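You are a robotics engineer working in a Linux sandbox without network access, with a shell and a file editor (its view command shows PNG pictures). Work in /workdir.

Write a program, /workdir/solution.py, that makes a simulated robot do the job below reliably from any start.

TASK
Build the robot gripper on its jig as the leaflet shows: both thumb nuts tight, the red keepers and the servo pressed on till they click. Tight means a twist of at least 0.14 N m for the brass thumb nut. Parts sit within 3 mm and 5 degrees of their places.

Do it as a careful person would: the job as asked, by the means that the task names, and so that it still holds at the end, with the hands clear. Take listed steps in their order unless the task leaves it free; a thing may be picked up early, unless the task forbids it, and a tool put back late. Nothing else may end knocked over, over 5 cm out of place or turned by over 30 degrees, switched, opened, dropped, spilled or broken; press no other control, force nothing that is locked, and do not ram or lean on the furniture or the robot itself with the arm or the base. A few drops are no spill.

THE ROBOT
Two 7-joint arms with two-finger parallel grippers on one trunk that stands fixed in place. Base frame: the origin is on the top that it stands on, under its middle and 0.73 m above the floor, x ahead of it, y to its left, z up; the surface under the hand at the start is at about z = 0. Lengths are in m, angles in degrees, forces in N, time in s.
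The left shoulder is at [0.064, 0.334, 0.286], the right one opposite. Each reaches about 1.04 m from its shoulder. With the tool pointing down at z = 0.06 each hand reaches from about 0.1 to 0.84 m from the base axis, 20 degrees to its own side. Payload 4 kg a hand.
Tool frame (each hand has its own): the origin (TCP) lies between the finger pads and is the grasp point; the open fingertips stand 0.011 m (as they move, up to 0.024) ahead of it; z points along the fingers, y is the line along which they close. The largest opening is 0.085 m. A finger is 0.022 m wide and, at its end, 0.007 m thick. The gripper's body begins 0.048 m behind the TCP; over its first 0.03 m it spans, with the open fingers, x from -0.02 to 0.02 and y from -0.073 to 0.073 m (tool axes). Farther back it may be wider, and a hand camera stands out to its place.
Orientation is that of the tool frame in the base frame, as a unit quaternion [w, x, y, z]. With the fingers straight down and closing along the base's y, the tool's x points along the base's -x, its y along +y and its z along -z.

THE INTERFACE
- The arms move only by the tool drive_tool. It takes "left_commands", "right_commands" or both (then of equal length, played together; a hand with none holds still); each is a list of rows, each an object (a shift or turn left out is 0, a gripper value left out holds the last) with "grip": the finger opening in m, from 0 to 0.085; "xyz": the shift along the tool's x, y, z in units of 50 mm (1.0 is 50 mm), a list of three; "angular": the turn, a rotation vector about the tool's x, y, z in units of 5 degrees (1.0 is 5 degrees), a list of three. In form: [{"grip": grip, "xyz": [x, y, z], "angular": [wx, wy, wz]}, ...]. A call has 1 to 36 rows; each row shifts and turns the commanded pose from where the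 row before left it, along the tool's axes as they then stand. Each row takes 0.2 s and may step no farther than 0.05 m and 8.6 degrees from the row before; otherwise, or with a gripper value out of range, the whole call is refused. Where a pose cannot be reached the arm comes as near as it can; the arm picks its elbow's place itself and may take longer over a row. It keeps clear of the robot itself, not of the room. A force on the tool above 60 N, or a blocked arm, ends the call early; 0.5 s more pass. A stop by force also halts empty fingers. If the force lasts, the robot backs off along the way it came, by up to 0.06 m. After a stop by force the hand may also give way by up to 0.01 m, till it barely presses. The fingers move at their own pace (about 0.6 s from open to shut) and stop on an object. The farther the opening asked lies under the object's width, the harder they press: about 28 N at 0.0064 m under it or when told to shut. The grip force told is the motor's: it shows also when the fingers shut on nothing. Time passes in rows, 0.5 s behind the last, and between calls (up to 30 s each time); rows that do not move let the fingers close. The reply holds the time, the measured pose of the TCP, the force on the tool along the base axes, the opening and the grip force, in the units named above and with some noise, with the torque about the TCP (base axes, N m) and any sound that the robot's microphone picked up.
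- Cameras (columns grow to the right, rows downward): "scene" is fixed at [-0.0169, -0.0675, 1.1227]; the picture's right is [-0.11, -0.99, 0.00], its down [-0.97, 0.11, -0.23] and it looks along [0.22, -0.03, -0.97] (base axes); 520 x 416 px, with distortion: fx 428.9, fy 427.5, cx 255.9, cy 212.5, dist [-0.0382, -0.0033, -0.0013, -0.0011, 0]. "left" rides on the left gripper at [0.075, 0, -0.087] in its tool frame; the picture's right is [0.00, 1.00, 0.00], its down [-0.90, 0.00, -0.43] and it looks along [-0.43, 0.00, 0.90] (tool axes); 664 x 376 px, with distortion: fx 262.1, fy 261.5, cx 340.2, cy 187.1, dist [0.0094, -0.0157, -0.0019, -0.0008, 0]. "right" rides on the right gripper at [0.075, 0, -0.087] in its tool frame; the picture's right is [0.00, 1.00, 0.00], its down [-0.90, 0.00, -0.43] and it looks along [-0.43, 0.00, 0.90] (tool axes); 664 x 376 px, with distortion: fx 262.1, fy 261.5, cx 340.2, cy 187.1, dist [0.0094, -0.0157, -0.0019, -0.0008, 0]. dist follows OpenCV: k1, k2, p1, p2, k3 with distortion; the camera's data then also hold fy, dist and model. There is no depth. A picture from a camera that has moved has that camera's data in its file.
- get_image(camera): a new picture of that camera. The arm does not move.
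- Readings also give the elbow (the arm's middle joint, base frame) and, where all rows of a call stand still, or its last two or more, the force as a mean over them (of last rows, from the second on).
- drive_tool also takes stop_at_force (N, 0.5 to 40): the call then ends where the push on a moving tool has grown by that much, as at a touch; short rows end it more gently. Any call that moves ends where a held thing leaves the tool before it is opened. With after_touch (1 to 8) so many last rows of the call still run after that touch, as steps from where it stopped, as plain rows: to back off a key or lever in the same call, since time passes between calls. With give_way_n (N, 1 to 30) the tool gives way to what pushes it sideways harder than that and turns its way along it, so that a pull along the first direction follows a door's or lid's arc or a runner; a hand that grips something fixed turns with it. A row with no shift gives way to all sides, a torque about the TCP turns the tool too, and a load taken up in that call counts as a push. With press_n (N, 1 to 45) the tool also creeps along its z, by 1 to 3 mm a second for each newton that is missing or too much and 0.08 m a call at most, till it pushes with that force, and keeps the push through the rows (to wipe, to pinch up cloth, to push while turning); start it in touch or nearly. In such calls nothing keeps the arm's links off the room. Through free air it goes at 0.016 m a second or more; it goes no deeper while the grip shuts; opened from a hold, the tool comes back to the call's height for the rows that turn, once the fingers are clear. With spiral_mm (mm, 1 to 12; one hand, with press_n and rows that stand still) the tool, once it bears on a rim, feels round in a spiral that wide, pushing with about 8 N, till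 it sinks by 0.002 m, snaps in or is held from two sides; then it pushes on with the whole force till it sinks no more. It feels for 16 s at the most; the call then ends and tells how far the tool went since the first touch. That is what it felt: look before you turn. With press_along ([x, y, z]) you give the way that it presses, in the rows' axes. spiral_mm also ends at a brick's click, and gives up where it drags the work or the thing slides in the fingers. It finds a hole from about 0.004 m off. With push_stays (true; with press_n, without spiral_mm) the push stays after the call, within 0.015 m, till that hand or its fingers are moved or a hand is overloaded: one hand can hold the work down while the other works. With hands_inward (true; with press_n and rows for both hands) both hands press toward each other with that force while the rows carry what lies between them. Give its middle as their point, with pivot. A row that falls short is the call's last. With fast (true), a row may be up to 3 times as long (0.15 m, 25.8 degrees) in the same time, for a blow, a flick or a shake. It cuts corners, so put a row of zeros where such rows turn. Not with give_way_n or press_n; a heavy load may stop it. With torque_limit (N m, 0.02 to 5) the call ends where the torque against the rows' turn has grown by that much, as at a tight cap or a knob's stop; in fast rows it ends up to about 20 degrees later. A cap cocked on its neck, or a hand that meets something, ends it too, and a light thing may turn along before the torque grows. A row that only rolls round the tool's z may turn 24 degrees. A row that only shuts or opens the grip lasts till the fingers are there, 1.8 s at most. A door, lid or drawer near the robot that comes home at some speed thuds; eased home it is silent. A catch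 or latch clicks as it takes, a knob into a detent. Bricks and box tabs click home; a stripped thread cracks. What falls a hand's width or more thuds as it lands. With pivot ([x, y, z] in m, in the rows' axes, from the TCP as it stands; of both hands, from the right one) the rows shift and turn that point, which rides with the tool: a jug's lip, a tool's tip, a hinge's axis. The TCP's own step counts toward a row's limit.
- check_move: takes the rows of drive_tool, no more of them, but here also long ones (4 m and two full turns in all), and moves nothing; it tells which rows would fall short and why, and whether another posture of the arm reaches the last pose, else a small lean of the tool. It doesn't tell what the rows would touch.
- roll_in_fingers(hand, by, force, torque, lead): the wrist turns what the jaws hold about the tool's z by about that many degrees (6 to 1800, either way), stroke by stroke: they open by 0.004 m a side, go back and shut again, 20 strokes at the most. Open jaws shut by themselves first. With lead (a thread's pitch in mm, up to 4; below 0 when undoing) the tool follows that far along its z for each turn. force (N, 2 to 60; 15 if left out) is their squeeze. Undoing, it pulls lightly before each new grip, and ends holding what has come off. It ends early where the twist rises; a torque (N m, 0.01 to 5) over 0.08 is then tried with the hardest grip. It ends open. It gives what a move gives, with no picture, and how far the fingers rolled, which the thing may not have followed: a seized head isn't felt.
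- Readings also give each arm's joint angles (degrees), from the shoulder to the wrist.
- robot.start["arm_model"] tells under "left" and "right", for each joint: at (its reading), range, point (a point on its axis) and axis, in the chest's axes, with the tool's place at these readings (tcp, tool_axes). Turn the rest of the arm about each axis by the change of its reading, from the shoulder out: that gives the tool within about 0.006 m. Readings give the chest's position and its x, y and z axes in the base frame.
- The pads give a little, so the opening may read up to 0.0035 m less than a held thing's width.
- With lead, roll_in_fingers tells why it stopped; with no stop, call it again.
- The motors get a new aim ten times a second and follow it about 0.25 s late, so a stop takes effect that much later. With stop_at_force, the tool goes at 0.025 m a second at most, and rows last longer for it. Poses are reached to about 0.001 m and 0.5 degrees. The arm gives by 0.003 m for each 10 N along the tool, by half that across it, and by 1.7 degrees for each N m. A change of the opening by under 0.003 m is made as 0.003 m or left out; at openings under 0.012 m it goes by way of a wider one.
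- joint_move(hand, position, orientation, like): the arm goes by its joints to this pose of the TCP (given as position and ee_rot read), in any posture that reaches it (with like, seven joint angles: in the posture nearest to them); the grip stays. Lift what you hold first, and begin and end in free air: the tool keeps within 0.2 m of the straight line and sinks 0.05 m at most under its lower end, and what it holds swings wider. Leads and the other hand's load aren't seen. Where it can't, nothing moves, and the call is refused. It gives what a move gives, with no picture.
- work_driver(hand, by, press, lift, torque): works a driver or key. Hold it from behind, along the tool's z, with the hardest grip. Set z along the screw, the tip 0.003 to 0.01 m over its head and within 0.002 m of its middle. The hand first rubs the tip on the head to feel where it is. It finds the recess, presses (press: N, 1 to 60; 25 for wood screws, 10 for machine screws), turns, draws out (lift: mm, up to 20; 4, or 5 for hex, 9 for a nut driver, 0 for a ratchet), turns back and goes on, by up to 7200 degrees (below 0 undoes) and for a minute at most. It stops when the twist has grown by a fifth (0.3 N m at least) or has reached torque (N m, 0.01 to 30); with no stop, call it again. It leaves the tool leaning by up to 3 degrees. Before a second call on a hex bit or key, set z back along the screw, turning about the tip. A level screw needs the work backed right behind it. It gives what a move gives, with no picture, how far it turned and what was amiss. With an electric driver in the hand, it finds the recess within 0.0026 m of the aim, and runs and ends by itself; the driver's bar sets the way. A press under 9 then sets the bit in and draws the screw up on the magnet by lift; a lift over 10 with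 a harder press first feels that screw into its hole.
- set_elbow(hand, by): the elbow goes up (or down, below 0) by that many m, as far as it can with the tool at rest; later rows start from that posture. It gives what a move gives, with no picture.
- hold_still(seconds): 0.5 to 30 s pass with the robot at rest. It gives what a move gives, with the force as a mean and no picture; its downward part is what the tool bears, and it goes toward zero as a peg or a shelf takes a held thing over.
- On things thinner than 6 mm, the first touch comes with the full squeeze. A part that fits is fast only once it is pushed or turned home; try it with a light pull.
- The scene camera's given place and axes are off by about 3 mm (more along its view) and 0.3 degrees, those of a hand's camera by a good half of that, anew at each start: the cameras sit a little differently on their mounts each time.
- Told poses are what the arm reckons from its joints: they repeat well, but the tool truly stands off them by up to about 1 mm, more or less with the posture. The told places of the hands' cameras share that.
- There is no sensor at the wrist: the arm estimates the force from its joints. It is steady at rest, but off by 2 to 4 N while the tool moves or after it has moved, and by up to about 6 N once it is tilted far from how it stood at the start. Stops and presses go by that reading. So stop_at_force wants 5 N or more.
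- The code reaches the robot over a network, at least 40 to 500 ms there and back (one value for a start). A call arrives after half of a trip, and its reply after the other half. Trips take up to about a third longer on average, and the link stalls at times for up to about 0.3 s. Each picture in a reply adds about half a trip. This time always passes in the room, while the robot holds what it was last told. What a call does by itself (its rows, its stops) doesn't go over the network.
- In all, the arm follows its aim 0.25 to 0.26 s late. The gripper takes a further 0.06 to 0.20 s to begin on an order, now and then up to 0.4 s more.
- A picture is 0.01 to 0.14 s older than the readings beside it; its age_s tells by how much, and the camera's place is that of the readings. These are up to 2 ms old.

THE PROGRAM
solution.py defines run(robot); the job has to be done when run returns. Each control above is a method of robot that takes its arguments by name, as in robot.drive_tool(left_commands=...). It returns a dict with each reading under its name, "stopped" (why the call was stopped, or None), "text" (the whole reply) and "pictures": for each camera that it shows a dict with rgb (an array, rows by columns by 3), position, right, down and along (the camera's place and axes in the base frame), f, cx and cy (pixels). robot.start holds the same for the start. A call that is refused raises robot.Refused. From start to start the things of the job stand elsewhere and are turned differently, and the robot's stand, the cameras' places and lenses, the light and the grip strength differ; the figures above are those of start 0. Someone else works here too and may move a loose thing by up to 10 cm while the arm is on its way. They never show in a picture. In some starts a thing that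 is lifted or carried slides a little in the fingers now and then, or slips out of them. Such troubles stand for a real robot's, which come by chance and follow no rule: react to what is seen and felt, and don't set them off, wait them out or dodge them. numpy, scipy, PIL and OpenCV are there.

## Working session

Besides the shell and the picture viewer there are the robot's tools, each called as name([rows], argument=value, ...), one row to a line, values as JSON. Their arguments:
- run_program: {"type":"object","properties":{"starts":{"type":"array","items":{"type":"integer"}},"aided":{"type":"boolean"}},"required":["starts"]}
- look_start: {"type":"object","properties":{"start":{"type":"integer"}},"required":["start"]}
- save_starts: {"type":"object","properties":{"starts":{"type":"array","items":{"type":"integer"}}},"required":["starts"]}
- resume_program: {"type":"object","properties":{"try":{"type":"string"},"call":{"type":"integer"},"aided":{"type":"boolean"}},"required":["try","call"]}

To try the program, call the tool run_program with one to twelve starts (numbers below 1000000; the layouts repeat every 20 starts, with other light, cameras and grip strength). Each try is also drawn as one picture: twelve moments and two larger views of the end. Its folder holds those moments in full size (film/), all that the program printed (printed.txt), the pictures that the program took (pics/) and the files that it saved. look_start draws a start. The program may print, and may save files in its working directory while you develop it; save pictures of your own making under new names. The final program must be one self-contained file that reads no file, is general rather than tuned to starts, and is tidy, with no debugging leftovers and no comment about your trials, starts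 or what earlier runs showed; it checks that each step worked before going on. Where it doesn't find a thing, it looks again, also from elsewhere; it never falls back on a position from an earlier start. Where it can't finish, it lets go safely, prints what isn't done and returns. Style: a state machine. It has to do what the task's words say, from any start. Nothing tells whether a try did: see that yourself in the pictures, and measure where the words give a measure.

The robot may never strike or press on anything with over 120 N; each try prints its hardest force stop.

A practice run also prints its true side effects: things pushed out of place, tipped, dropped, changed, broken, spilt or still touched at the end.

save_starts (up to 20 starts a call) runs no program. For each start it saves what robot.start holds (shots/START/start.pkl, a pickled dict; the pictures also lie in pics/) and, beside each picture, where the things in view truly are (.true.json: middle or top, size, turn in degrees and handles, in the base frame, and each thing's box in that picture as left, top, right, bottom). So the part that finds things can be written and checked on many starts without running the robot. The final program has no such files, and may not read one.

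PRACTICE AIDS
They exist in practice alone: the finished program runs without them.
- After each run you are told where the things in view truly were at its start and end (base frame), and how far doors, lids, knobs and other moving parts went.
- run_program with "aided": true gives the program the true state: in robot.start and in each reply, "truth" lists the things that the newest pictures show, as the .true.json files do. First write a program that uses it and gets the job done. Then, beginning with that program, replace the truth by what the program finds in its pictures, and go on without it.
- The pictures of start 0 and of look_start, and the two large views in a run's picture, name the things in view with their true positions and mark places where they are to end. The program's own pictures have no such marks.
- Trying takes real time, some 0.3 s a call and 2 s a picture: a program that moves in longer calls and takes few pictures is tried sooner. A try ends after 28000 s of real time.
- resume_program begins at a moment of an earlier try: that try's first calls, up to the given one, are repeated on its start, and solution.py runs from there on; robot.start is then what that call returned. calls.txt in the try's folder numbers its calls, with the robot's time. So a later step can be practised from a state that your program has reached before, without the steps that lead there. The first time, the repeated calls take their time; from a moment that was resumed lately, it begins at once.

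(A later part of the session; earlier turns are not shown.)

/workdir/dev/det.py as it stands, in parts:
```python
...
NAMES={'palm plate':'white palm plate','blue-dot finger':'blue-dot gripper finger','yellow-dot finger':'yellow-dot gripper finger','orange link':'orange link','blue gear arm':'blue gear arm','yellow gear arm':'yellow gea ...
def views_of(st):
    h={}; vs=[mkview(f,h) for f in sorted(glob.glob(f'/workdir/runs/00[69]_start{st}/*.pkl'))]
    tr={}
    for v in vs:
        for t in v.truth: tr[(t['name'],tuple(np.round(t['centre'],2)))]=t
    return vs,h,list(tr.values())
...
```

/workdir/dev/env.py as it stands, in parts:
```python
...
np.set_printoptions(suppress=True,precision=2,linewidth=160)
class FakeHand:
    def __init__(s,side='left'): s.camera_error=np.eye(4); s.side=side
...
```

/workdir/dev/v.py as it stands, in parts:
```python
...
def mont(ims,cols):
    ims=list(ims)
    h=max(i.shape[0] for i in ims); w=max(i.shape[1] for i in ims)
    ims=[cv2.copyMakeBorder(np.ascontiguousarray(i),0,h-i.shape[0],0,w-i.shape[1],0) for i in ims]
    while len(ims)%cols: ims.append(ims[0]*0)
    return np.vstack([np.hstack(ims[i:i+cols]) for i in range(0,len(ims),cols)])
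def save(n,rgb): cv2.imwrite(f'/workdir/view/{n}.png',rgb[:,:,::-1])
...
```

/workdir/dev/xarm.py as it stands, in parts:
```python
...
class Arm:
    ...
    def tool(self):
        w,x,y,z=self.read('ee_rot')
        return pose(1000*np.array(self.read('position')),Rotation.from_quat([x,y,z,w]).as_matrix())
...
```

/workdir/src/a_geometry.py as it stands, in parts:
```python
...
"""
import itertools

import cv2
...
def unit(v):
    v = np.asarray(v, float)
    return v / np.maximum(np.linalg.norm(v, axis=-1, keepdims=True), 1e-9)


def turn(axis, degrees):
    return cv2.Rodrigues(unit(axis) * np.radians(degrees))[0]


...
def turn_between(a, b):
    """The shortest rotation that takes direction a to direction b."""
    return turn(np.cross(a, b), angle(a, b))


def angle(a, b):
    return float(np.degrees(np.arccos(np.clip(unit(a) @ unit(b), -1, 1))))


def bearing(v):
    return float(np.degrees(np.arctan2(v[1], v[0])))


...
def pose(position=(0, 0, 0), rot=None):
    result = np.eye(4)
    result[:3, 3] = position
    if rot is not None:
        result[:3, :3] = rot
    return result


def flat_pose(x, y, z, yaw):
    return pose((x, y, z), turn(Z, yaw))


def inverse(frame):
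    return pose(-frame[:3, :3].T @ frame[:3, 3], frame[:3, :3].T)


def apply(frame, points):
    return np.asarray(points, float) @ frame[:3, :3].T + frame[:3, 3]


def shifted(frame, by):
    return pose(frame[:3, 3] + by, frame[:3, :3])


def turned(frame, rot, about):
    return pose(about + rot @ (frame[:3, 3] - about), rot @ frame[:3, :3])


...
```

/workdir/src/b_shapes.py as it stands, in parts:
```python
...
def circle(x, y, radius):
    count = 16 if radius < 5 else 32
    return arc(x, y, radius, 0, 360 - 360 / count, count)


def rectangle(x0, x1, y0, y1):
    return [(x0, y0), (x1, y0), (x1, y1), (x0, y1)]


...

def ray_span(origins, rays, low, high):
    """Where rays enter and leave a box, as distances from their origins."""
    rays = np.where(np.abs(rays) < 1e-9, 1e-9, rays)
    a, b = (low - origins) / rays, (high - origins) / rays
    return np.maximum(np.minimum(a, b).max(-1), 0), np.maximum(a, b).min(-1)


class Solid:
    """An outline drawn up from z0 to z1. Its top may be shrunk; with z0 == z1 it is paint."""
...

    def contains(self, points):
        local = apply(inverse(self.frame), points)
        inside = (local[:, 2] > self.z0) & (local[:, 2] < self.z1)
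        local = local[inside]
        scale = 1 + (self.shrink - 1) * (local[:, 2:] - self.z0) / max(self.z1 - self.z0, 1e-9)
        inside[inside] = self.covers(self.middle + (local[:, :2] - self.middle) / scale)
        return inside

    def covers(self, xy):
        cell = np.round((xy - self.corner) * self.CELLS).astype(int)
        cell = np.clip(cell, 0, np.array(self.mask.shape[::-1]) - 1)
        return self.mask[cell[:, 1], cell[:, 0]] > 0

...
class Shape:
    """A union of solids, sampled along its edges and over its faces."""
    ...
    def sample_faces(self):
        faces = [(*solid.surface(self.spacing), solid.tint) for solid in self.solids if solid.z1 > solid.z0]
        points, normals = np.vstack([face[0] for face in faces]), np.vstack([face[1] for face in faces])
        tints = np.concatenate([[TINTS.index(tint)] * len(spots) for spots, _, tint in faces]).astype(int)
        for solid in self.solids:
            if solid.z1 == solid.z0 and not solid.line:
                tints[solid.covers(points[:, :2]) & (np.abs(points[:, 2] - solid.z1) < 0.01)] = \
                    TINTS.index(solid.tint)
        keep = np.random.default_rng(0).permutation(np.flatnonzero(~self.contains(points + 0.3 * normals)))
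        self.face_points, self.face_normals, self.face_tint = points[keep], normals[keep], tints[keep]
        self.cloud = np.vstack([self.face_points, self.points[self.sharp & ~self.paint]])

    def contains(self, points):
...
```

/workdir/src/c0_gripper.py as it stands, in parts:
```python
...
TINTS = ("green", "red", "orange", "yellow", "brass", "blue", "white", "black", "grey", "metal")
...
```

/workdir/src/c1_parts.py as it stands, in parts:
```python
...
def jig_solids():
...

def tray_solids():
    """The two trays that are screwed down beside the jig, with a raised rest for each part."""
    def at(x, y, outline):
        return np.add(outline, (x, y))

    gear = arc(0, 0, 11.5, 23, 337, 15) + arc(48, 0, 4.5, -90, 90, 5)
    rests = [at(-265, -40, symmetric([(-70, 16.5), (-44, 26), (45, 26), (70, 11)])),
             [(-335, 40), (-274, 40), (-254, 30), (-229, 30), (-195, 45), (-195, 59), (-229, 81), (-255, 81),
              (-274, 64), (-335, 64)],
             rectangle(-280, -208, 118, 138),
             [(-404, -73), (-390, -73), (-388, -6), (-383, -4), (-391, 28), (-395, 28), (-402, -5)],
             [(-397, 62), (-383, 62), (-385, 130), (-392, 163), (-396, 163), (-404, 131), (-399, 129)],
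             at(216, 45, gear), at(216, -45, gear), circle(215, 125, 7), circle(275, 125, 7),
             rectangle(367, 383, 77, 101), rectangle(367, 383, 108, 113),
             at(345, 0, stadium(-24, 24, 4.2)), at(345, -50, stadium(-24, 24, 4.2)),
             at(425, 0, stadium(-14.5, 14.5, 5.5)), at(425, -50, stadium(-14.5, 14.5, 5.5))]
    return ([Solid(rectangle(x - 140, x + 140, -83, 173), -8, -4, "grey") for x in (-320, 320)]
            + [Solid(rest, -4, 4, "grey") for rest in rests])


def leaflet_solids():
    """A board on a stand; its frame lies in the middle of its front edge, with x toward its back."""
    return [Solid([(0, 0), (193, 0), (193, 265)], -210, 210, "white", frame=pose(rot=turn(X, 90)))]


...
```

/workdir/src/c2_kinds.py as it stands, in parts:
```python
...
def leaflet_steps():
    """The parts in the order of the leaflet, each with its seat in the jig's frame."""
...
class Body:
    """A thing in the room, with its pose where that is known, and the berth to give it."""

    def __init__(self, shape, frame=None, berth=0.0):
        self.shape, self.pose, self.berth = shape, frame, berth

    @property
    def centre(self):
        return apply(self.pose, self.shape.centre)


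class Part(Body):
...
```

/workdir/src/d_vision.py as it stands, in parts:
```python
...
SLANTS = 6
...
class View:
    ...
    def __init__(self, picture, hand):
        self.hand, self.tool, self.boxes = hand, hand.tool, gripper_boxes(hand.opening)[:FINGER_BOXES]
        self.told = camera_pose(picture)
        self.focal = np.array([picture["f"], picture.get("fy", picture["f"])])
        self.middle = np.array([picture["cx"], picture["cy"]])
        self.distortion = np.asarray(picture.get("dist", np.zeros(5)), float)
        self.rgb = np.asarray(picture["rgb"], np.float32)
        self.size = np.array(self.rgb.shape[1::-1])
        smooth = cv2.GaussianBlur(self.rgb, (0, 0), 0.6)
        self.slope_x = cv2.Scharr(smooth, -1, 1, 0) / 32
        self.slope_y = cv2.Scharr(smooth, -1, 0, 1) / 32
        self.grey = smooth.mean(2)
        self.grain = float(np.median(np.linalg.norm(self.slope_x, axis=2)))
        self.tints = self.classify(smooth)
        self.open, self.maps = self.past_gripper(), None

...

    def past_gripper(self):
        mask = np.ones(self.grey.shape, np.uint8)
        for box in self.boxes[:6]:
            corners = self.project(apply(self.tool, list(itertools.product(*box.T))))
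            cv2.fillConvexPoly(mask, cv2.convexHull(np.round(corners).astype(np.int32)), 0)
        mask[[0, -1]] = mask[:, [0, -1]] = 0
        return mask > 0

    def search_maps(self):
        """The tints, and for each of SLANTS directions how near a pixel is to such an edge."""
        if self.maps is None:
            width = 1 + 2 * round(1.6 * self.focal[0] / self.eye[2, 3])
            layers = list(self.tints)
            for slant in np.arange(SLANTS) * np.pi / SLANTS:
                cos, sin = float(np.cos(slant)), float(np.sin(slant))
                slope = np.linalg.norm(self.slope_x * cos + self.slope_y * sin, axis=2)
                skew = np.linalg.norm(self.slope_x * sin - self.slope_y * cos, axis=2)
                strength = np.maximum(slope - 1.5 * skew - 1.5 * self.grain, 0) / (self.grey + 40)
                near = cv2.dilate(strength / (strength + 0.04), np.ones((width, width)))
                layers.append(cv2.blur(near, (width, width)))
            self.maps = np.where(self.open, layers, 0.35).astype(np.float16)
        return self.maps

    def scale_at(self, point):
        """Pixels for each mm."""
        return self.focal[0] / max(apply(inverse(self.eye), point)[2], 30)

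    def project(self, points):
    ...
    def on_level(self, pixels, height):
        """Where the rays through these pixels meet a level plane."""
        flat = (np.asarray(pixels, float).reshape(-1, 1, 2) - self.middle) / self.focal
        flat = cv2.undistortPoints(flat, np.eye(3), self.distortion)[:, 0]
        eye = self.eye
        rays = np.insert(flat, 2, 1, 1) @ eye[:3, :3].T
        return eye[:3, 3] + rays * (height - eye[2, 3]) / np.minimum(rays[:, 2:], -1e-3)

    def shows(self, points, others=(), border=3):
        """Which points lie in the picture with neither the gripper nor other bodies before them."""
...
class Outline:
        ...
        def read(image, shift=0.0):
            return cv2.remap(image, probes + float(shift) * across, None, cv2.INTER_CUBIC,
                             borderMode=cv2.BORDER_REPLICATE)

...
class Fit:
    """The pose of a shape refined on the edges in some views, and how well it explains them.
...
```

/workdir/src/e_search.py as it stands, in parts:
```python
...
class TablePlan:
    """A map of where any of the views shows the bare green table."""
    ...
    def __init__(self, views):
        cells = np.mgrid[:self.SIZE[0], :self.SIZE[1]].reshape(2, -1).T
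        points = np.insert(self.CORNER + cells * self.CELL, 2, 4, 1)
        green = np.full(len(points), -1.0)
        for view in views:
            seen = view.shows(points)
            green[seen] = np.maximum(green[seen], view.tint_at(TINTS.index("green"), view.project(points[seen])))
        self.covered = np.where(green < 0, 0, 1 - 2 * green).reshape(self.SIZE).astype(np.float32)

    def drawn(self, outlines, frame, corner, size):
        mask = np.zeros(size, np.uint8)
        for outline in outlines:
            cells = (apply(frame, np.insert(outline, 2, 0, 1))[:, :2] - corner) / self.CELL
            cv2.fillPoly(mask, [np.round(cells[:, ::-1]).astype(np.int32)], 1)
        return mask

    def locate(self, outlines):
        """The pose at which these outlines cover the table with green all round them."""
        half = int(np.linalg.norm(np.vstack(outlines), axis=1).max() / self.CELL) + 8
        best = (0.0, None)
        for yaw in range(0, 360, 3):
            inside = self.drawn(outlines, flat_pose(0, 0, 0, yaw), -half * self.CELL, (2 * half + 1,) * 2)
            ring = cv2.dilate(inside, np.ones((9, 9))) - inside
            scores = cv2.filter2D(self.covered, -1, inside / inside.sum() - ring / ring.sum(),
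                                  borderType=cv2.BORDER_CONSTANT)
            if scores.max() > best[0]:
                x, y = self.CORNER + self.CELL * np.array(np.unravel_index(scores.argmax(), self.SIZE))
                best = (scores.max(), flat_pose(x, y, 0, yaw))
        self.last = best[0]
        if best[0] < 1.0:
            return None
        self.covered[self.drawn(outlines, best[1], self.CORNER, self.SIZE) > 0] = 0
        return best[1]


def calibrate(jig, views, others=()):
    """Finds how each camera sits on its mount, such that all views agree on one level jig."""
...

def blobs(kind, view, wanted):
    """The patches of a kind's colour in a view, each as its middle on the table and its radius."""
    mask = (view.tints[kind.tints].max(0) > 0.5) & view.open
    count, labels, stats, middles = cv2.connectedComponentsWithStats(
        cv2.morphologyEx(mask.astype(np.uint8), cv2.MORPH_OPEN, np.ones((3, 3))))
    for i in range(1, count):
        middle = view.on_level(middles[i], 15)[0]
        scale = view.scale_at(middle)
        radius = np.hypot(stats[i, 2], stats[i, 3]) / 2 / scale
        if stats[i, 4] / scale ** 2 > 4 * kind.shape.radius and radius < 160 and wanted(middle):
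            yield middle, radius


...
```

View /workdir/view/a.png

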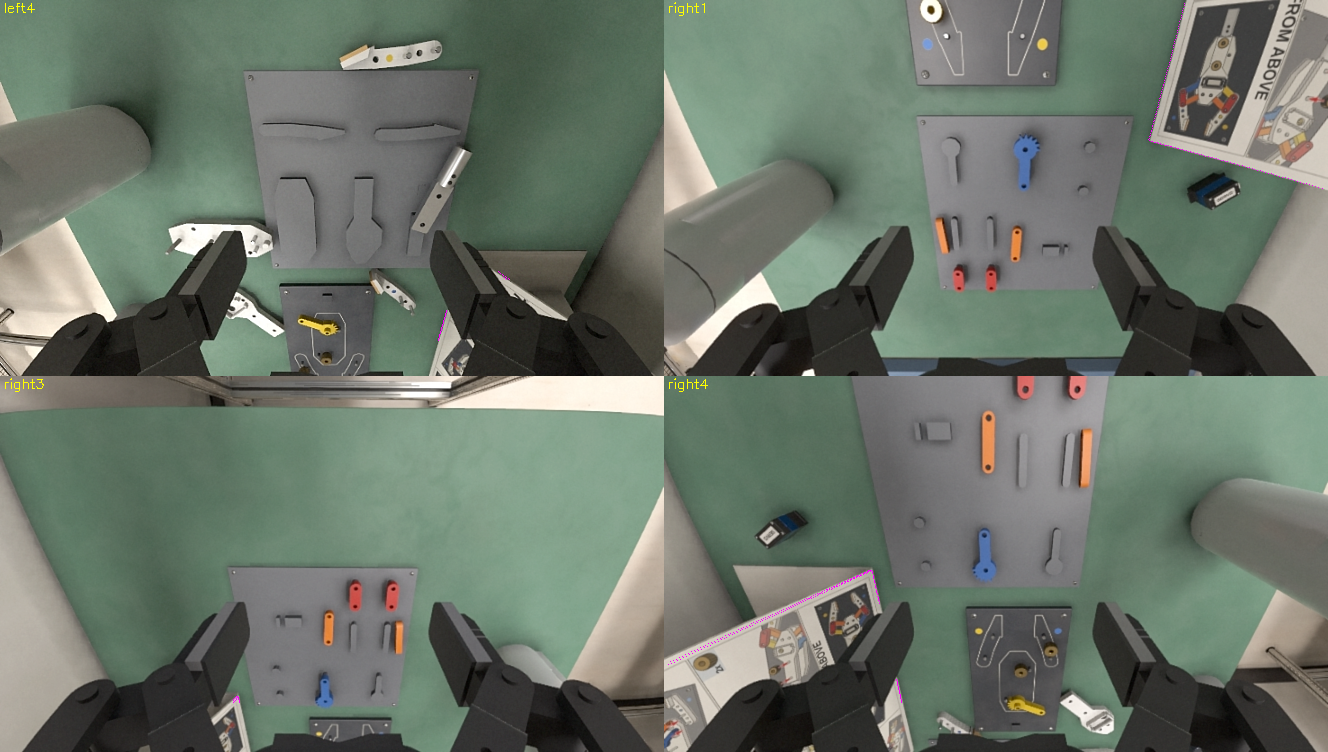

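```bash
cd /workdir && df -h . | tail -1; ls runs/009_start8/pics | head -8
python3 - <<'E'
p='/workdir/src/c1_parts.py'; s=open(p).read()
s=s.replace("[(0, 0), (193, 0), (193, 265)]","[(0, 0), (193, 0), (150, 265), (0, 6)]")
s=s.replace('''def tray_solids():
    """The two trays that are screwed down beside the jig, with a raised rest for each part."""
''','''def tray_solids():
    """The two trays that are screwed down beside the jig."""
    return [Solid(rectangle(x - 140, x + 140, -83, 173), -8, -4, "grey") for x in (-320, 320)]


def rest_solids():
    """The raised rests on the trays, one for each part."""
''')
s=s.replace('''    return ([Solid(rectangle(x - 140, x + 140, -83, 173), -8, -4, "grey") for x in (-320, 320)]
            + [Solid(rest, -4, 4, "grey") for rest in rests])''','''    return [Solid(rest, -4, 4, "grey") for rest in rests]''')
open(p,'w').write(s)

p='/workdir/src/b_shapes.py'; s=open(p).read()
s=s.replace('''        self.cloud = np.vstack([self.face_points, self.points[self.sharp & ~self.paint]])
''','''        self.cloud = np.vstack([thinned(self.face_points, 3.5), thinned(self.points[self.sharp & ~self.paint], 1.5)])
''')
s=s.replace('''def ray_span(''','''def thinned(points, spacing):
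    return points[np.unique(np.round(points / spacing), axis=0, return_index=True)[1]]


def ray_span(''',1)
open(p,'w').write(s)

p='/workdir/src/c2_kinds.py'; s=open(p).read()
s=s.replace('''    """A thing in the room, with its pose where that is known, and the berth to give it."""

    def __init__(self, shape, frame=None, berth=0.0):
        self.shape, self.pose, self.berth = shape, frame, berth
''','''    """A thing in the room, with its pose where that is known."""

    def __init__(self, shape, frame=None):
        self.shape, self.pose = shape, frame

    @property
    def cloud(self):
        return apply(self.pose, self.shape.cloud)
''')
open(p,'w').write(s)

p='/workdir/src/a_geometry.py'; s=open(p).read()
s=s.replace('''def angle(a, b):''','''def lying(up):
    """A rotation that makes this direction point upward."""
    return turn(X, 180) if up[2] < -0.999 else turn_between(up, Z)


def angle(a, b):''',1)
open(p,'w').write(s)

p='/workdir/src/e_search.py'; s=open(p).read()
s=s[:s.index('def blobs(')]
s=s.replace("        self.last = best[0]\n","")
s=s.replace('''    def drawn(self''','''    def cells(self, points):
        cells = np.round((points[..., :2] - self.CORNER) / self.CELL).astype(int)
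        return tuple(np.moveaxis(np.clip(cells, 0, np.subtract(self.SIZE, 1)), -1, 0))

    def drawn(self''',1)
s=s.replace('''.reshape(self.SIZE).astype(np.float32)
''','''.reshape(self.SIZE).astype(np.float32)
        self.bare = ndimage.binary_opening(self.covered < -0.5, iterations=2)
        self.spots = points[self.bare.ravel()] * [1, 1, 0]
''',1)
s+='''def blobs(kind, view, unexplained):
    """The patches of a kind's colour in a view, each as its middle over the table and its radius."""
    mask = (view.tints[kind.tints].max(0) > 0.5) & unexplained
    count, _, stats, middles = cv2.connectedComponentsWithStats(
        cv2.morphologyEx(mask.astype(np.uint8), cv2.MORPH_OPEN, np.ones((3, 3))))
    for i in range(1, count):
        middle = view.on_level(middles[i], 15)[0]
        scale = view.scale_at(middle)
        radius = np.hypot(stats[i, 2], stats[i, 3]) / 2 / scale
        if stats[i, 4] / scale ** 2 > 4 * kind.shape.radius and radius < 160 and scale > 0.45:
            yield middle, radius


def template(shape, frame, view):
    """Probes for a shape at a pose: the layer of the search maps, the pixel and the weight of each."""
    eye = apply(inverse(frame), view.eye[:3, 3])
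    edges, faces = slice(0, 260), slice(0, 90)
    rays = eye - shape.points[edges]
    first, second = np.sum(shape.first[edges] * rays, 1) > 0, np.sum(shape.second[edges] * rays, 1) > 0
    rim = np.flatnonzero(first != (second & ~shape.paint[edges]))
    front = np.flatnonzero(np.sum(shape.face_normals[faces] * unit(eye - shape.face_points[faces]), 1) > 0.5)
    points = np.vstack([shape.points[rim], shape.points[rim] + shape.steps[rim], shape.face_points[front]])
    start, end, inside = np.split(view.project(apply(frame, points)), [len(rim), 2 * len(rim)])
    along = end - start
    slant = np.round(np.arctan2(along[:, 0], -along[:, 1]) * SLANTS / np.pi).astype(int) % SLANTS
    lengths = np.linalg.norm(along, axis=1)
    order = np.argsort(np.append(rim / edges.stop, front / faces.stop))
    return (np.append(len(TINTS) + slant, shape.face_tint[front])[order],
            np.round(np.vstack([start, inside])).astype(int)[order],
            np.append(0.65 * lengths / lengths.sum(), np.full(len(front), 0.35 / max(len(front), 1)))[order])


def placements(kind, view, up, middle, spread):
    """The poses, with `up` upward and within `spread` of a point, whose outline suits a view best."""
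    shape = kind.shape
    spins = 1 if kind.round and abs(up[2]) > 0.99 else int(12 + 1.1 * shape.radius)
    centre = view.on_level(view.project(middle), 6 - ((shape.corners - shape.centre) @ up).min())[0]
    grid = np.mgrid[-spread:spread + 1:2.5, -spread:spread + 1:2.5].reshape(2, -1).T
    grid = np.round(view.scale_at(centre) * grid[np.linalg.norm(grid, axis=1) <= spread]).astype(int)
    maps, frames, merits = view.search_maps(), [], np.zeros(spins)
    for i in range(spins):
        rot = turn(Z, 360 * i / spins) @ lying(up)
        frame = pose(centre - rot @ shape.centre, rot)
        layers, pixels, weights = template(shape, frame, view)
        offsets = grid
        for count in (24, len(layers)):
            columns = np.clip(pixels[:count, 0] + offsets[:, :1], 0, view.size[0] - 1)
            rows = np.clip(pixels[:count, 1] + offsets[:, 1:], 0, view.size[1] - 1)
            scores = maps[layers[:count], rows, columns] @ weights[:count]
            offsets = offsets[np.argsort(-scores)[:40]]
        frames.append((frame, view.project(centre) + offsets[0]))
        merits[i] = scores.max() / 255
    peaks = np.flatnonzero((merits >= ndimage.maximum_filter1d(merits, spins // 6 + 1, mode="wrap")) & (merits > 0.45))
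    return [shifted(frames[i][0], view.on_level(frames[i][1], centre[2])[0] - centre)
            for i in peaks[np.argsort(-merits[peaks])][:3]]


def best_views(shape, frame, views, most=4):
    points = apply(frame, shape.face_points[:30])
    worth = np.array([view.shows(points).mean() * view.scale_at(points.mean(0)) for view in views])
    return [views[i] for i in np.argsort(-worth)[:most] if worth[i] > 0.35 * worth.max()]


def best_fit(fits):
    return max(fits, key=lambda fit: fit.score, default=None)


def polished(kind, fit):
    """A fit, or a better one with the part rolled about its length; set level where that suits as well."""
    def again(rot, **options):
        start = turned(fit.pose, rot, apply(fit.pose, kind.shape.centre))
        return Fit(kind.shape, start, fit.views, fit.others, most=300, **options)

    rolls = (-35, -15, 15, 35, 90, -90, 180)
    lines = (X, Y) if kind.round else (fit.pose[:3, 0],)
    fit = best_fit([fit] + [again(turn(line, roll)) for line in lines for roll in rolls])
    fit = best_fit([fit, again(np.eye(3), reaches=(3, 2, 1.5))])
    up = max(np.vstack([fit.pose[:3, :3].T, -fit.pose[:3, :3].T]), key=lambda axis: axis[2])
    if np.radians(angle(up, Z)) * kind.shape.radius < 4:
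        level = again(turn_between(up, Z), slack=(5, 5, 5, 1e-3, 1e-3, 5), reaches=(3, 2, 1.5))
        if level.score > fit.score - 0.012:
            return level
    return fit


def sighting(kind, views, view, middle, radius, ups, others):
    """The best fit of a kind of part to a patch of colour in one of the views."""
    shape, fits = kind.shape, []
    spread = min(10 + abs(radius - shape.radius), 70)
    for up in ups:
        for frame in placements(kind, view, up, middle, spread):
            reaches = view.scale_at(middle) * np.array([5, 4, 3])
            first = Fit(shape, frame, [view], others, (8, 8, 8, 15, 15, 15), None, reaches, 200)
            if first.score > 0.12:
                fits.append(Fit(shape, first.pose, best_views(shape, first.pose, views), others, most=300))
    fit = best_fit(fits)
    return polished(kind, fit) if fit and fit.score > 0.27 else None
'''
open(p,'w').write(s)
p='/workdir/src/d_vision.py'; s=open(p).read()
s=s.replace("self.maps = np.where(self.open, layers, 0.35).astype(np.float16)","self.maps = (255 * np.where(self.open, layers, 0.35)).astype(np.uint8)")
s=s.replace('''    def past_gripper(self):
        mask = np.ones(self.grey.shape, np.uint8)
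        for box in self.boxes[:6]:
            corners = self.project(apply(self.tool, list(itertools.product(*box.T))))
            cv2.fillConvexPoly(mask, cv2.convexHull(np.round(corners).astype(np.int32)), 0)
        mask[[0, -1]] = mask[:, [0, -1]] = 0
        return mask > 0
''','''    def beside(self, hulls):
        """The pixels that none of these sets of points covers."""
        mask = np.ones(self.grey.shape, np.uint8)
        for points in hulls:
            cv2.fillConvexPoly(mask, cv2.convexHull(np.round(self.project(points)).astype(np.int32)), 0)
        mask[[0, -1]] = mask[:, [0, -1]] = 0
        return mask > 0
''')
s=s.replace("self.open, self.maps = self.past_gripper(), None","self.open, self.maps = self.beside(apply(self.tool, box_corners(self.boxes[:6]))), None")
open(p,'w').write(s)
p='/workdir/src/c0_gripper.py'; s=open(p).read()
s+='''

def box_corners(boxes):
    return np.where(np.array(list(itertools.product((0, 1), repeat=3))), boxes[:, 1:], boxes[:, :1])


def padded(boxes, margin):
    """The hand's boxes with a margin round them, a wider one behind the fingers."""
    margins = np.full((len(boxes), 1, 3), float(margin))
    margins[6:] += 3
    margins[:4, :, 2] *= 0.75
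    return boxes + margins * [[-1], [1]]


def headroom(tool, boxes, cloud):
    """How far the boxes can go on along the tool's z before they meet the cloud or the table."""
    room = apply(tool, box_corners(boxes))[..., 2].min() / max(-tool[2, 2], 0.05)
    x, y, z = apply(inverse(tool), cloud).T
    low, high = boxes[:, 0].min(0), boxes[:, 1].max(0)
    near = (x > low[0]) & (x < high[0]) & (y > low[1]) & (y < high[1]) & (z > low[2])
    x, y, z = x[near], y[near], z[near]
    for low, high in boxes:
        room = min(room, z[(x > low[0]) & (x < high[0]) & (y > low[1]) & (y < high[1])].min(initial=1e9) - high[2])
    return room
'''
open(p,'w').write(s)
E
cat > src/g_workplace.py <<'E'


# ---------------------------------------------------------------- the workplace

class Workplace:
    """What is known of the table and of everything on it."""
    SURE, FAIR = 0.52, 0.33

    def __init__(self, shoulders):
        self.parts = [Part(kind, seat) for kind, seat in leaflet_steps()]
        self.jig = Body(Shape(jig_solids(), 1, 2))
        self.trays = Body(Shape(tray_solids() + rest_solids(), 2, 3))
        self.leaflet = Body(Shape(leaflet_solids(), 6, 12))
        posts = [Solid(circle(x, y, 55), 0, z + 60, "grey") for x, y, z in shoulders]
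        self.trunk = Body(Shape(posts + [Solid(circle(0, 0, 58), 0, 600, "grey")], 8, 12), np.eye(4))
        self.wall = Body(Shape([Solid(rectangle(-10, 0, -1000, 1000), 0, 500, "grey")], 10, 25))
        self.plan = None

    def loose(self):
        return [part for part in self.parts if part.pose is not None and not part.mounted]

    def missing(self):
        return [part for part in self.parts if part.pose is None]

    def bodies(self, but=()):
        bodies = [self.jig, self.trays, self.leaflet, self.trunk, self.wall] + self.parts
        return [body for body in bodies if body.pose is not None and body not in but]

    def cloud(self, but=(), near=None):
        """Points on all that the hand may not touch; low ones only where they lie near a point."""
        points = np.vstack([body.cloud for body in self.bodies(but)])
        points = points[points[:, 2] > 1]
        if near is not None:
            points = points[np.linalg.norm(points[:, :2] - near[:2], axis=1) < np.clip(5 * points[:, 2], 130, 400)]
        return points

    def screens(self, point, but=()):
        """The bodies that may hide something at this point from a camera."""
        return [body for body in self.parts + [self.leaflet] if body.pose is not None and body not in but
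                and np.linalg.norm(body.centre - point) < body.shape.radius + 70]

    def find_bench(self, views):
        """Finds the jig with its trays, the leaflet and the wall, and calibrates the cameras on the way."""
        plan, plates = TablePlan(views), jig_solids()[:1] + tray_solids()
        found = plan.locate([plate.rings[0] for plate in plates])
        if found is None:
            return False
        bench = Body(Shape(jig_solids() + tray_solids(), 2, 3))
        bench.pose = Fit(bench.shape, shifted(found, 8 * Z), views, slack=(9, 9, 1e-3, 1e-3, 1e-3, 3),
                         reaches=(12, 8, 5, 3)).pose
        if min(calibrate(bench, views), calibrate(bench, views)) < 4:
            return False
        self.plan, self.jig.pose, self.trays.pose = plan, bench.pose, bench.pose
        self.wall.pose = pose((plan.spots[:, 0].max(), 0, 0))
        found = plan.locate([rectangle(-96, 96, -210, 210)])
        if found is not None:
            guess = found @ flat_pose(0, 0, 0, 0 if found[:3, 0] @ found[:3, 3] > 0 else 180) @ pose((-96, 0, 0))
            self.leaflet.pose = Fit(self.leaflet.shape, guess, views, slack=(4, 4, 1e-3, 1e-3, 1e-3, 1)).pose
        return True

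    def find_parts(self, views):
        """Looks for the missing parts in what the known ones leave unexplained."""
        kinds, doubtful = dict.fromkeys(part.kind for part in self.missing()), []
        for upright in (True, False):
            for kind in kinds:
                patches = [(view, *blob) for view in views for blob in blobs(kind, view, self.unexplained(view))]
                for view, middle, radius in sorted(patches, key=lambda p: abs(p[2] - kind.shape.radius))[:14]:
                    if not any(part.kind is kind for part in self.missing()):
                        break
                    if self.on_table(middle) and all(np.linalg.norm(part.centre - middle) > 12 for part in self.loose()):
                        ups = kind.ups[:1] if upright else kind.ups[1:]
                        fit = sighting(kind, views, view, middle, radius, ups, self.screens(middle))
                        if fit and fit.score > self.SURE:
                            self.claim(kind, fit)
                        elif fit and fit.score > self.FAIR:
                            doubtful.append((kind, fit))
        for kind, fit in sorted(doubtful, key=lambda item: -item[1].score):
            self.claim(kind, fit)

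    def unexplained(self, view):
        hulls = [body.cloud for body in self.parts + [self.leaflet] if body.pose is not None]
        return view.open & ndimage.binary_erosion(view.beside(hulls), iterations=2)

    def on_table(self, point):
        return np.all((point[:2] > self.plan.spots.min(0)[:2]) & (point[:2] < self.plan.spots.max(0)[:2]))

    def claim(self, kind, fit):
        """Gives a missing part the pose of a fit, unless no part could lie there."""
        shape = kind.shape
        inner = apply(fit.pose, shape.face_points[:200] - 2 * shape.face_normals[:200])
        taken = any(body.shape.contains(apply(inverse(body.pose), inner)).mean() > 0.1
                    for body in self.screens(inner.mean(0)))
        lacking = [part for part in self.missing() if part.kind is kind]
        if lacking and not taken and fit.in_sight > 0.5 and -6 < apply(fit.pose, shape.corners)[:, 2].min() < 65:
            lacking[0].pose = fit.pose
            lacking[0].fit = fit  # DEV

    def refresh(self, views, but=()):
        """Forgets the loose parts that the views show to be gone from their places."""
        for part in self.loose():
            near = best_views(part.shape, part.pose, views)
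            if part not in but and near and near[0].scale_at(part.centre) > 0.7:
                fit = Fit(part.shape, part.pose, near, self.screens(part.centre, [part]), (3, 3, 3, 3, 3, 3), most=200)
                if fit.in_sight > 0.75 and fit.score < 0.25:
                    log('gone', part.kind.name, part.centre, fit.score, fit.in_sight)  # DEV
                    part.pose = None

    def assembly(self):
        """The jig with what is mounted on it, as one shape."""
        solids = jig_solids()
        for part in self.parts:
            if part.mounted and not part.kind.round:
                solids += [solid.moved(part.seat) for solid in part.shape.solids]
        return Shape(solids, 0.8, 2)
E
python3 - <<'E'
p='/workdir/src/b_shapes.py'; s=open(p).read()
s=s.replace('''    def contains(self, points):
        local''','''    def moved(self, frame):
        other = copy.copy(self)
        other.frame = frame @ self.frame
        return other

    def contains(self, points):
        local''',1)
s=s.replace('''                tints[solid.covers(points[:, :2]) & (np.abs(points[:, 2] - solid.z1) < 0.01)] = \\
                    TINTS.index(solid.tint)''','''                local = apply(inverse(solid.frame), points)
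                tints[solid.covers(local[:, :2]) & (np.abs(local[:, 2] - solid.z1) < 0.01)] = TINTS.index(solid.tint)''')
open(p,'w').write(s)
p='/workdir/src/a_geometry.py'; s=open(p).read()
s=s.replace("import itertools\n","import copy\nimport itertools\n"); open(p,'w').write(s)
p='/workdir/dev/env.py'; s=open(p).read()
s=s.replace("class FakeHand","def log(*a): print(*a)\nclass FakeHand"); open(p,'w').write(s)
E
cat > dev/det3.py <<'E'
from det import *
SH=[np.array([60,330,286.]),np.array([60,-330,286.])]
for st in map(int,sys.argv[1:]):
    vs,h,tr=views_of(st); t=time.time(); W=Workplace(SH); ok=W.find_bench(vs); t1=time.time(); W.find_parts(vs)
    L=[x for x in tr if x['name']=='leaflet'][0]
    o=f"{st} {t1-t:.0f}+{time.time()-t1:.0f}s leaf {np.round(apply(W.leaflet.pose,(96,0,0))[:2]-1000*np.array(L['centre'][:2]))} {bearing(W.leaflet.pose[:3,0])-L['yaw']-90:.1f} wall {W.wall.pose[0,3]:.0f} |"
    bad=''
    for p in W.parts:
        T=[x for x in tr if x['name']==NAMES[p.kind.name]]
        if p.pose is None: o+=' --'; bad+=f'\n    MISSING {p.kind.name} {[(x["centre"],x["tilt"]) for x in T]}'; continue
        x=min(T,key=lambda x:np.linalg.norm(1000*np.array(x['centre'])-p.centre)); d=p.centre-1000*np.array(x['centre']); a=angle(p.pose[:3,2],Z)
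        if len(p.kind.likenesses)==4: a=min(a,180-a)
        o+=f' {100*p.fit.score:.0f}'
        if np.linalg.norm(d)>6 or abs(a-x['tilt'])>10: bad+=f"\n    {p.kind.name} s{p.fit.score:.2f} d{np.round(d)} t{a:.0f}/{x['tilt']} at {np.round(p.centre)}"
    print(o+bad,flush=True)
    pickle.dump(dict(poses=[p.pose for p in W.parts],jig=W.jig.pose,leaflet=W.leaflet.pose,wall=W.wall.pose,plan=W.plan.__dict__,err={k:x.camera_error for k,x in h.items()}),open(f'/workdir/view/world{st}.pkl','wb'))
E
timeout 560 python3 dev/det3.py 0 1 2 3 4 5 6 7 8 9 > /tmp/o0 2>&1 & timeout 560 python3 dev/det3.py 10 11 12 13 14 15 16 17 18 19 > /tmp/o1 2>&1; wait; cat /tmp/o0 /tmp/o1
```

```text
/dev/vda        252G  2.0G   80G   3% /
000_left.json
000_left.png
000_right.json
000_right.png
000_scene.json
000_scene.png
002_left.json
002_left.png
models 0.7063026428222656
0 6+12s leaf [ 2. -2.] -0.3 wall 740 | 77 66 70 80 87 61 59 59 77 79 63 68 58 51
    orange link s0.80 d[-2. -1.  2.] t74/90 at [ 250. -398.   12.]
    red keeper s0.77 d[-1. -2.  0.] t10/0 at [ 269. -477.   17.]
1 7+35s leaf [2. 1.] -0.3 wall 688 | -- 56 64 82 78 69 64 51 73 75 68 51 49 62
    MISSING palm plate [([0.184, 0.379, 0.03], 18)]
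    wrist stub s0.51 d[ 1.  0. -2.] t171/2 at [ 366. -103.   10.]
    red keeper s0.73 d[-1. -2.  0.] t18/0 at [ 235. -406.    9.]
    red keeper s0.75 d[-1. -1.  1.] t79/90 at [ 290. -426.   12.]
    thumb nut s0.51 d[ 3. -1. -1.] t24/0 at [445.  57.   6.]
    thumb nut s0.49 d[-2.  0. -1.] t14/0 at [ 258. -107.   14.]
2 6+12s leaf [3. 1.] 0.3 wall 744 | 69 73 70 83 77 59 64 69 80 79 52 57 65 58
    wrist stub s0.69 d[ 0.  1. -1.] t178/2 at [349. 468.  10.]
    red keeper s0.79 d[ 0. -1. -0.] t13/0 at [ 270. -426.   17.]
3 7+12s leaf [2. 0.] -0.1 wall 688 | 64 66 56 77 77 59 62 65 78 70 55 72 -- 58
    wrist stub s0.65 d[-1. -1. -1.] t178/4 at [ 210. -189.   13.]
    red keeper s0.78 d[-1. -1. -0.] t10/0 at [ 269. -476.   17.]
    red keeper s0.70 d[-2. -1. -0.] t22/0 at [ 218. -476.   17.]
    MISSING thumb nut [([0.386, -0.366, 0.011], 0), ([0.255, -0.068, 0.017], 20)]
4 6+20s leaf [2. 0.] 0.3 wall 740 | 75 58 66 65 67 66 55 -- 68 71 61 56 60 --
    MISSING wrist stub [([0.431, 0.284, 0.016], 3)]
    MISSING servo [([0.35, -0.012, 0.027], 7)]
5 7+22s leaf [ 2. -1.] -0.2 wall 740 | 67 62 59 75 68 57 64 50 70 72 58 61 -- --
    MISSING thumb nut [([0.176, -0.053, 0.007], 0), ([0.178, -0.392, 0.007], 0)]
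    MISSING servo [([0.344, -0.003, 0.027], 7)]
6 6+12s leaf [1. 0.] 0.3 wall 736 | 69 59 65 75 76 64 53 60 76 74 60 61 69 --
    orange link s0.76 d[-1. -0.  0.] t12/0 at [ 282. -169.    9.]
    yellow gear arm s0.53 d[-0. -1. -7.] t162/18 at [341. 257.  12.]
    MISSING servo [([0.152, -0.215, 0.019], 7)]
7 6+10s leaf [1. 2.] 0.1 wall 740 | 73 69 70 83 73 63 64 52 80 84 68 70 71 55
    red keeper s0.80 d[-2.  1.  0.] t13/0 at [ 268. -424.   17.]
8 6+14s leaf [2. 1.] 0.4 wall 740 | 68 73 68 76 70 56 62 59 63 64 68 63 -- 42
    orange link s0.70 d[-0.  1. -1.] t13/0 at [ 259. -185.    8.]
    MISSING thumb nut [([0.41, 0.024, 0.007], 0), ([0.445, -0.201, 0.011], 0)]
9 6+18s leaf [1. 0.] 0.2 wall 740 | 75 67 62 66 79 60 75 61 66 70 71 68 50 53
models 0.7051210403442383
10 6+18s leaf [3. 2.] 0.4 wall 692 | 70 61 58 80 79 58 55 55 64 62 58 59 60 40
    orange link s0.80 d[ 0. -1. -0.] t11/0 at [ 282. -194.    9.]
    orange link s0.79 d[-1. -0.  0.] t72/90 at [ 239. -204.   10.]
    wrist stub s0.55 d[ 1.  1. -1.] t174/5 at [284. 160.  17.]
    red keeper s0.64 d[-0. -0. -1.] t11/0 at [ 270. -275.   16.]
11 6+15s leaf [ 2. -0.] 0.1 wall 740 | 68 60 64 75 69 54 65 59 71 67 56 46 -- 54
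    wrist stub s0.59 d[-1. -1.  0.] t170/12 at [153. 280.  10.]
    red keeper s0.67 d[ 0. -0. -1.] t11/0 at [ 270. -325.   16.]
    MISSING thumb nut [([0.515, -0.216, 0.007], 0), ([0.517, -0.168, 0.007], 0)]
12 6+15s leaf [ 1. -0.] -0.2 wall 740 | 66 56 59 78 74 59 52 -- 72 82 56 64 -- 56
    orange link s0.74 d[-2. -1.  0.] t13/0 at [ 259. -310.    9.]
    MISSING wrist stub [([0.436, 0.504, 0.01], 12)]
    MISSING thumb nut [([0.536, -0.283, 0.007], 0), ([0.372, -0.069, 0.015], 0)]
13 8+22s leaf [2. 0.] -0.2 wall 740 | 75 66 67 76 83 53 58 -- 69 70 64 53 44 --
    MISSING wrist stub [([0.227, 0.058, 0.011], 34)]
    red keeper s0.69 d[-2.  1. -1.] t11/0 at [ 268. -274.   16.]
    MISSING servo [([0.515, -0.143, 0.019], 7)]
14 6+23s leaf [ 3. -2.] -0.0 wall 740 | 74 69 60 84 84 54 65 60 77 77 55 -- -- 50
    wrist stub s0.60 d[ 1. -1.  1.] t163/12 at [464. -22.  11.]
    red keeper s0.77 d[-1. -1. -0.] t11/0 at [ 269. -476.   17.]
    MISSING thumb nut [([0.365, -0.482, 0.011], 0), ([0.29, -0.124, 0.015], 0)]
    MISSING thumb nut [([0.365, -0.482, 0.011], 0), ([0.29, -0.124, 0.015], 0)]
15 7+19s leaf [1. 1.] 0.3 wall 736 | 80 70 63 74 82 67 58 38 71 76 63 69 50 58
    orange link s0.82 d[-0.  1. -0.] t10/0 at [ 283. -252.    9.]
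    wrist stub s0.38 d[-455.  294.   14.] t176/11 at [-45. 560.  24.]
    red keeper s0.71 d[-1.  1. -1.] t10/0 at [ 269. -324.   16.]
16 6+20s leaf [2. 0.] -0.4 wall 740 | 79 67 65 68 72 54 54 56 74 71 63 56 -- 45
    orange link s0.68 d[-0. -0.  1.] t14/0 at [ 258. -279.   10.]
    yellow gear arm s0.54 d[-5.  1. -3.] t180/0 at [ 527. -221.    5.]
    red keeper s0.71 d[-1.  0.  1.] t13/0 at [ 269. -375.   18.]
    MISSING thumb nut [([0.484, 0.003, 0.007], 0), ([0.451, -0.203, 0.011], 0)]
17 6+18s leaf [ 3. -1.] -0.2 wall 740 | 68 60 62 80 83 59 62 52 73 79 65 73 36 57
    orange link s0.80 d[-2. -1.  1.] t75/90 at [ 249. -390.   11.]
    wrist stub s0.52 d[ 1. -0.  0.] t164/16 at [224.  79.  16.]
    red keeper s0.73 d[-2. -2. -0.] t14/0 at [ 268. -477.   17.]
    thumb nut s0.36 d[-3. -0.  1.] t24/0 at [ 179. -112.    8.]
18 6+24s leaf [ 2. -0.] 0.2 wall 740 | 80 71 68 74 70 49 54 -- 72 68 68 59 55 37
    orange link s0.74 d[-0.  2. -1.] t14/0 at [ 285. -397.    8.]
    MISSING wrist stub [([0.408, -0.002, 0.011], 34)]
    red keeper s0.68 d[-0.  1. -1.] t17/0 at [ 270. -474.   16.]
19 6+27s leaf [2. 1.] -0.5 wall 688 | 78 62 38 68 67 55 47 52 73 59 66 56 65 --
    blue-dot finger s0.62 d[-96.  42.  -1.] t180/0 at [366. 519.  14.]
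    yellow-dot finger s0.38 d[ 92. -41.  -9.] t165/7 at [459. 477.  15.]
    wrist stub s0.52 d[ 0.  0. -0.] t170/0 at [400. 369.  17.]
    red keeper s0.59 d[-1.  1.  1.] t20/0 at [ 219. -324.   18.]
    MISSING servo [([0.064, -0.143, 0.019], 7)]
```

```bash
cd /workdir && cat > /tmp/a.py <<'E'
import sys; sys.path.insert(0,'/workdir/dev')
from det2 import *
K={k.name:k for k in KINDS}; ims=[]
for st,n,p in [(1,'palm plate',(184,379,20)),(3,'thumb nut',(255,-68,17)),(4,'wrist stub',(431,284,16)),(4,'servo',(350,-12,27)),(5,'thumb nut',(178,-392,7)),(6,'servo',(152,-215,19)),(12,'wrist stub',(436,504,10)),(12,'thumb nut',(536,-283,7)),(13,'wrist stub',(227,58,11)),(13,'servo',(515,-143,19)),(14,'thumb nut',(365,-482,11)),(14,'thumb nut',(290,-124,15)),(15,'wrist stub',(410,266,10)),(19,'servo',(64,-143,19))]:
    vs,h,tr=views_of(st); k=K[n]; p=np.array(p,float); b=best_views(k.shape,pose(p-k.shape.centre),vs,3)
    for v in (b*3)[:3]:
        z=65/(k.shape.radius*v.scale_at(p)); c=v.project(p); M=np.array([[z,0,80-z*c[0]],[0,z,80-z*c[1]]])
        a=cv2.warpAffine(v.rgb,M,(160,160),flags=cv2.INTER_CUBIC).clip(0,255).astype('uint8'); m=cv2.warpAffine(((v.tints[k.tints].max(0)>.5)*(100+155*v.open)).astype('uint8'),M/2,(80,80))
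        cv2.putText(a,str(st),(2,12),0,.45,(255,255,0),1); ims.append(np.hstack([a,np.vstack([m,m*0+60])[...,None].repeat(3,2)]))
save('a',mont(ims,6))
E
python3 /tmp/a.py
```

```text
models 0.7759087085723877
```

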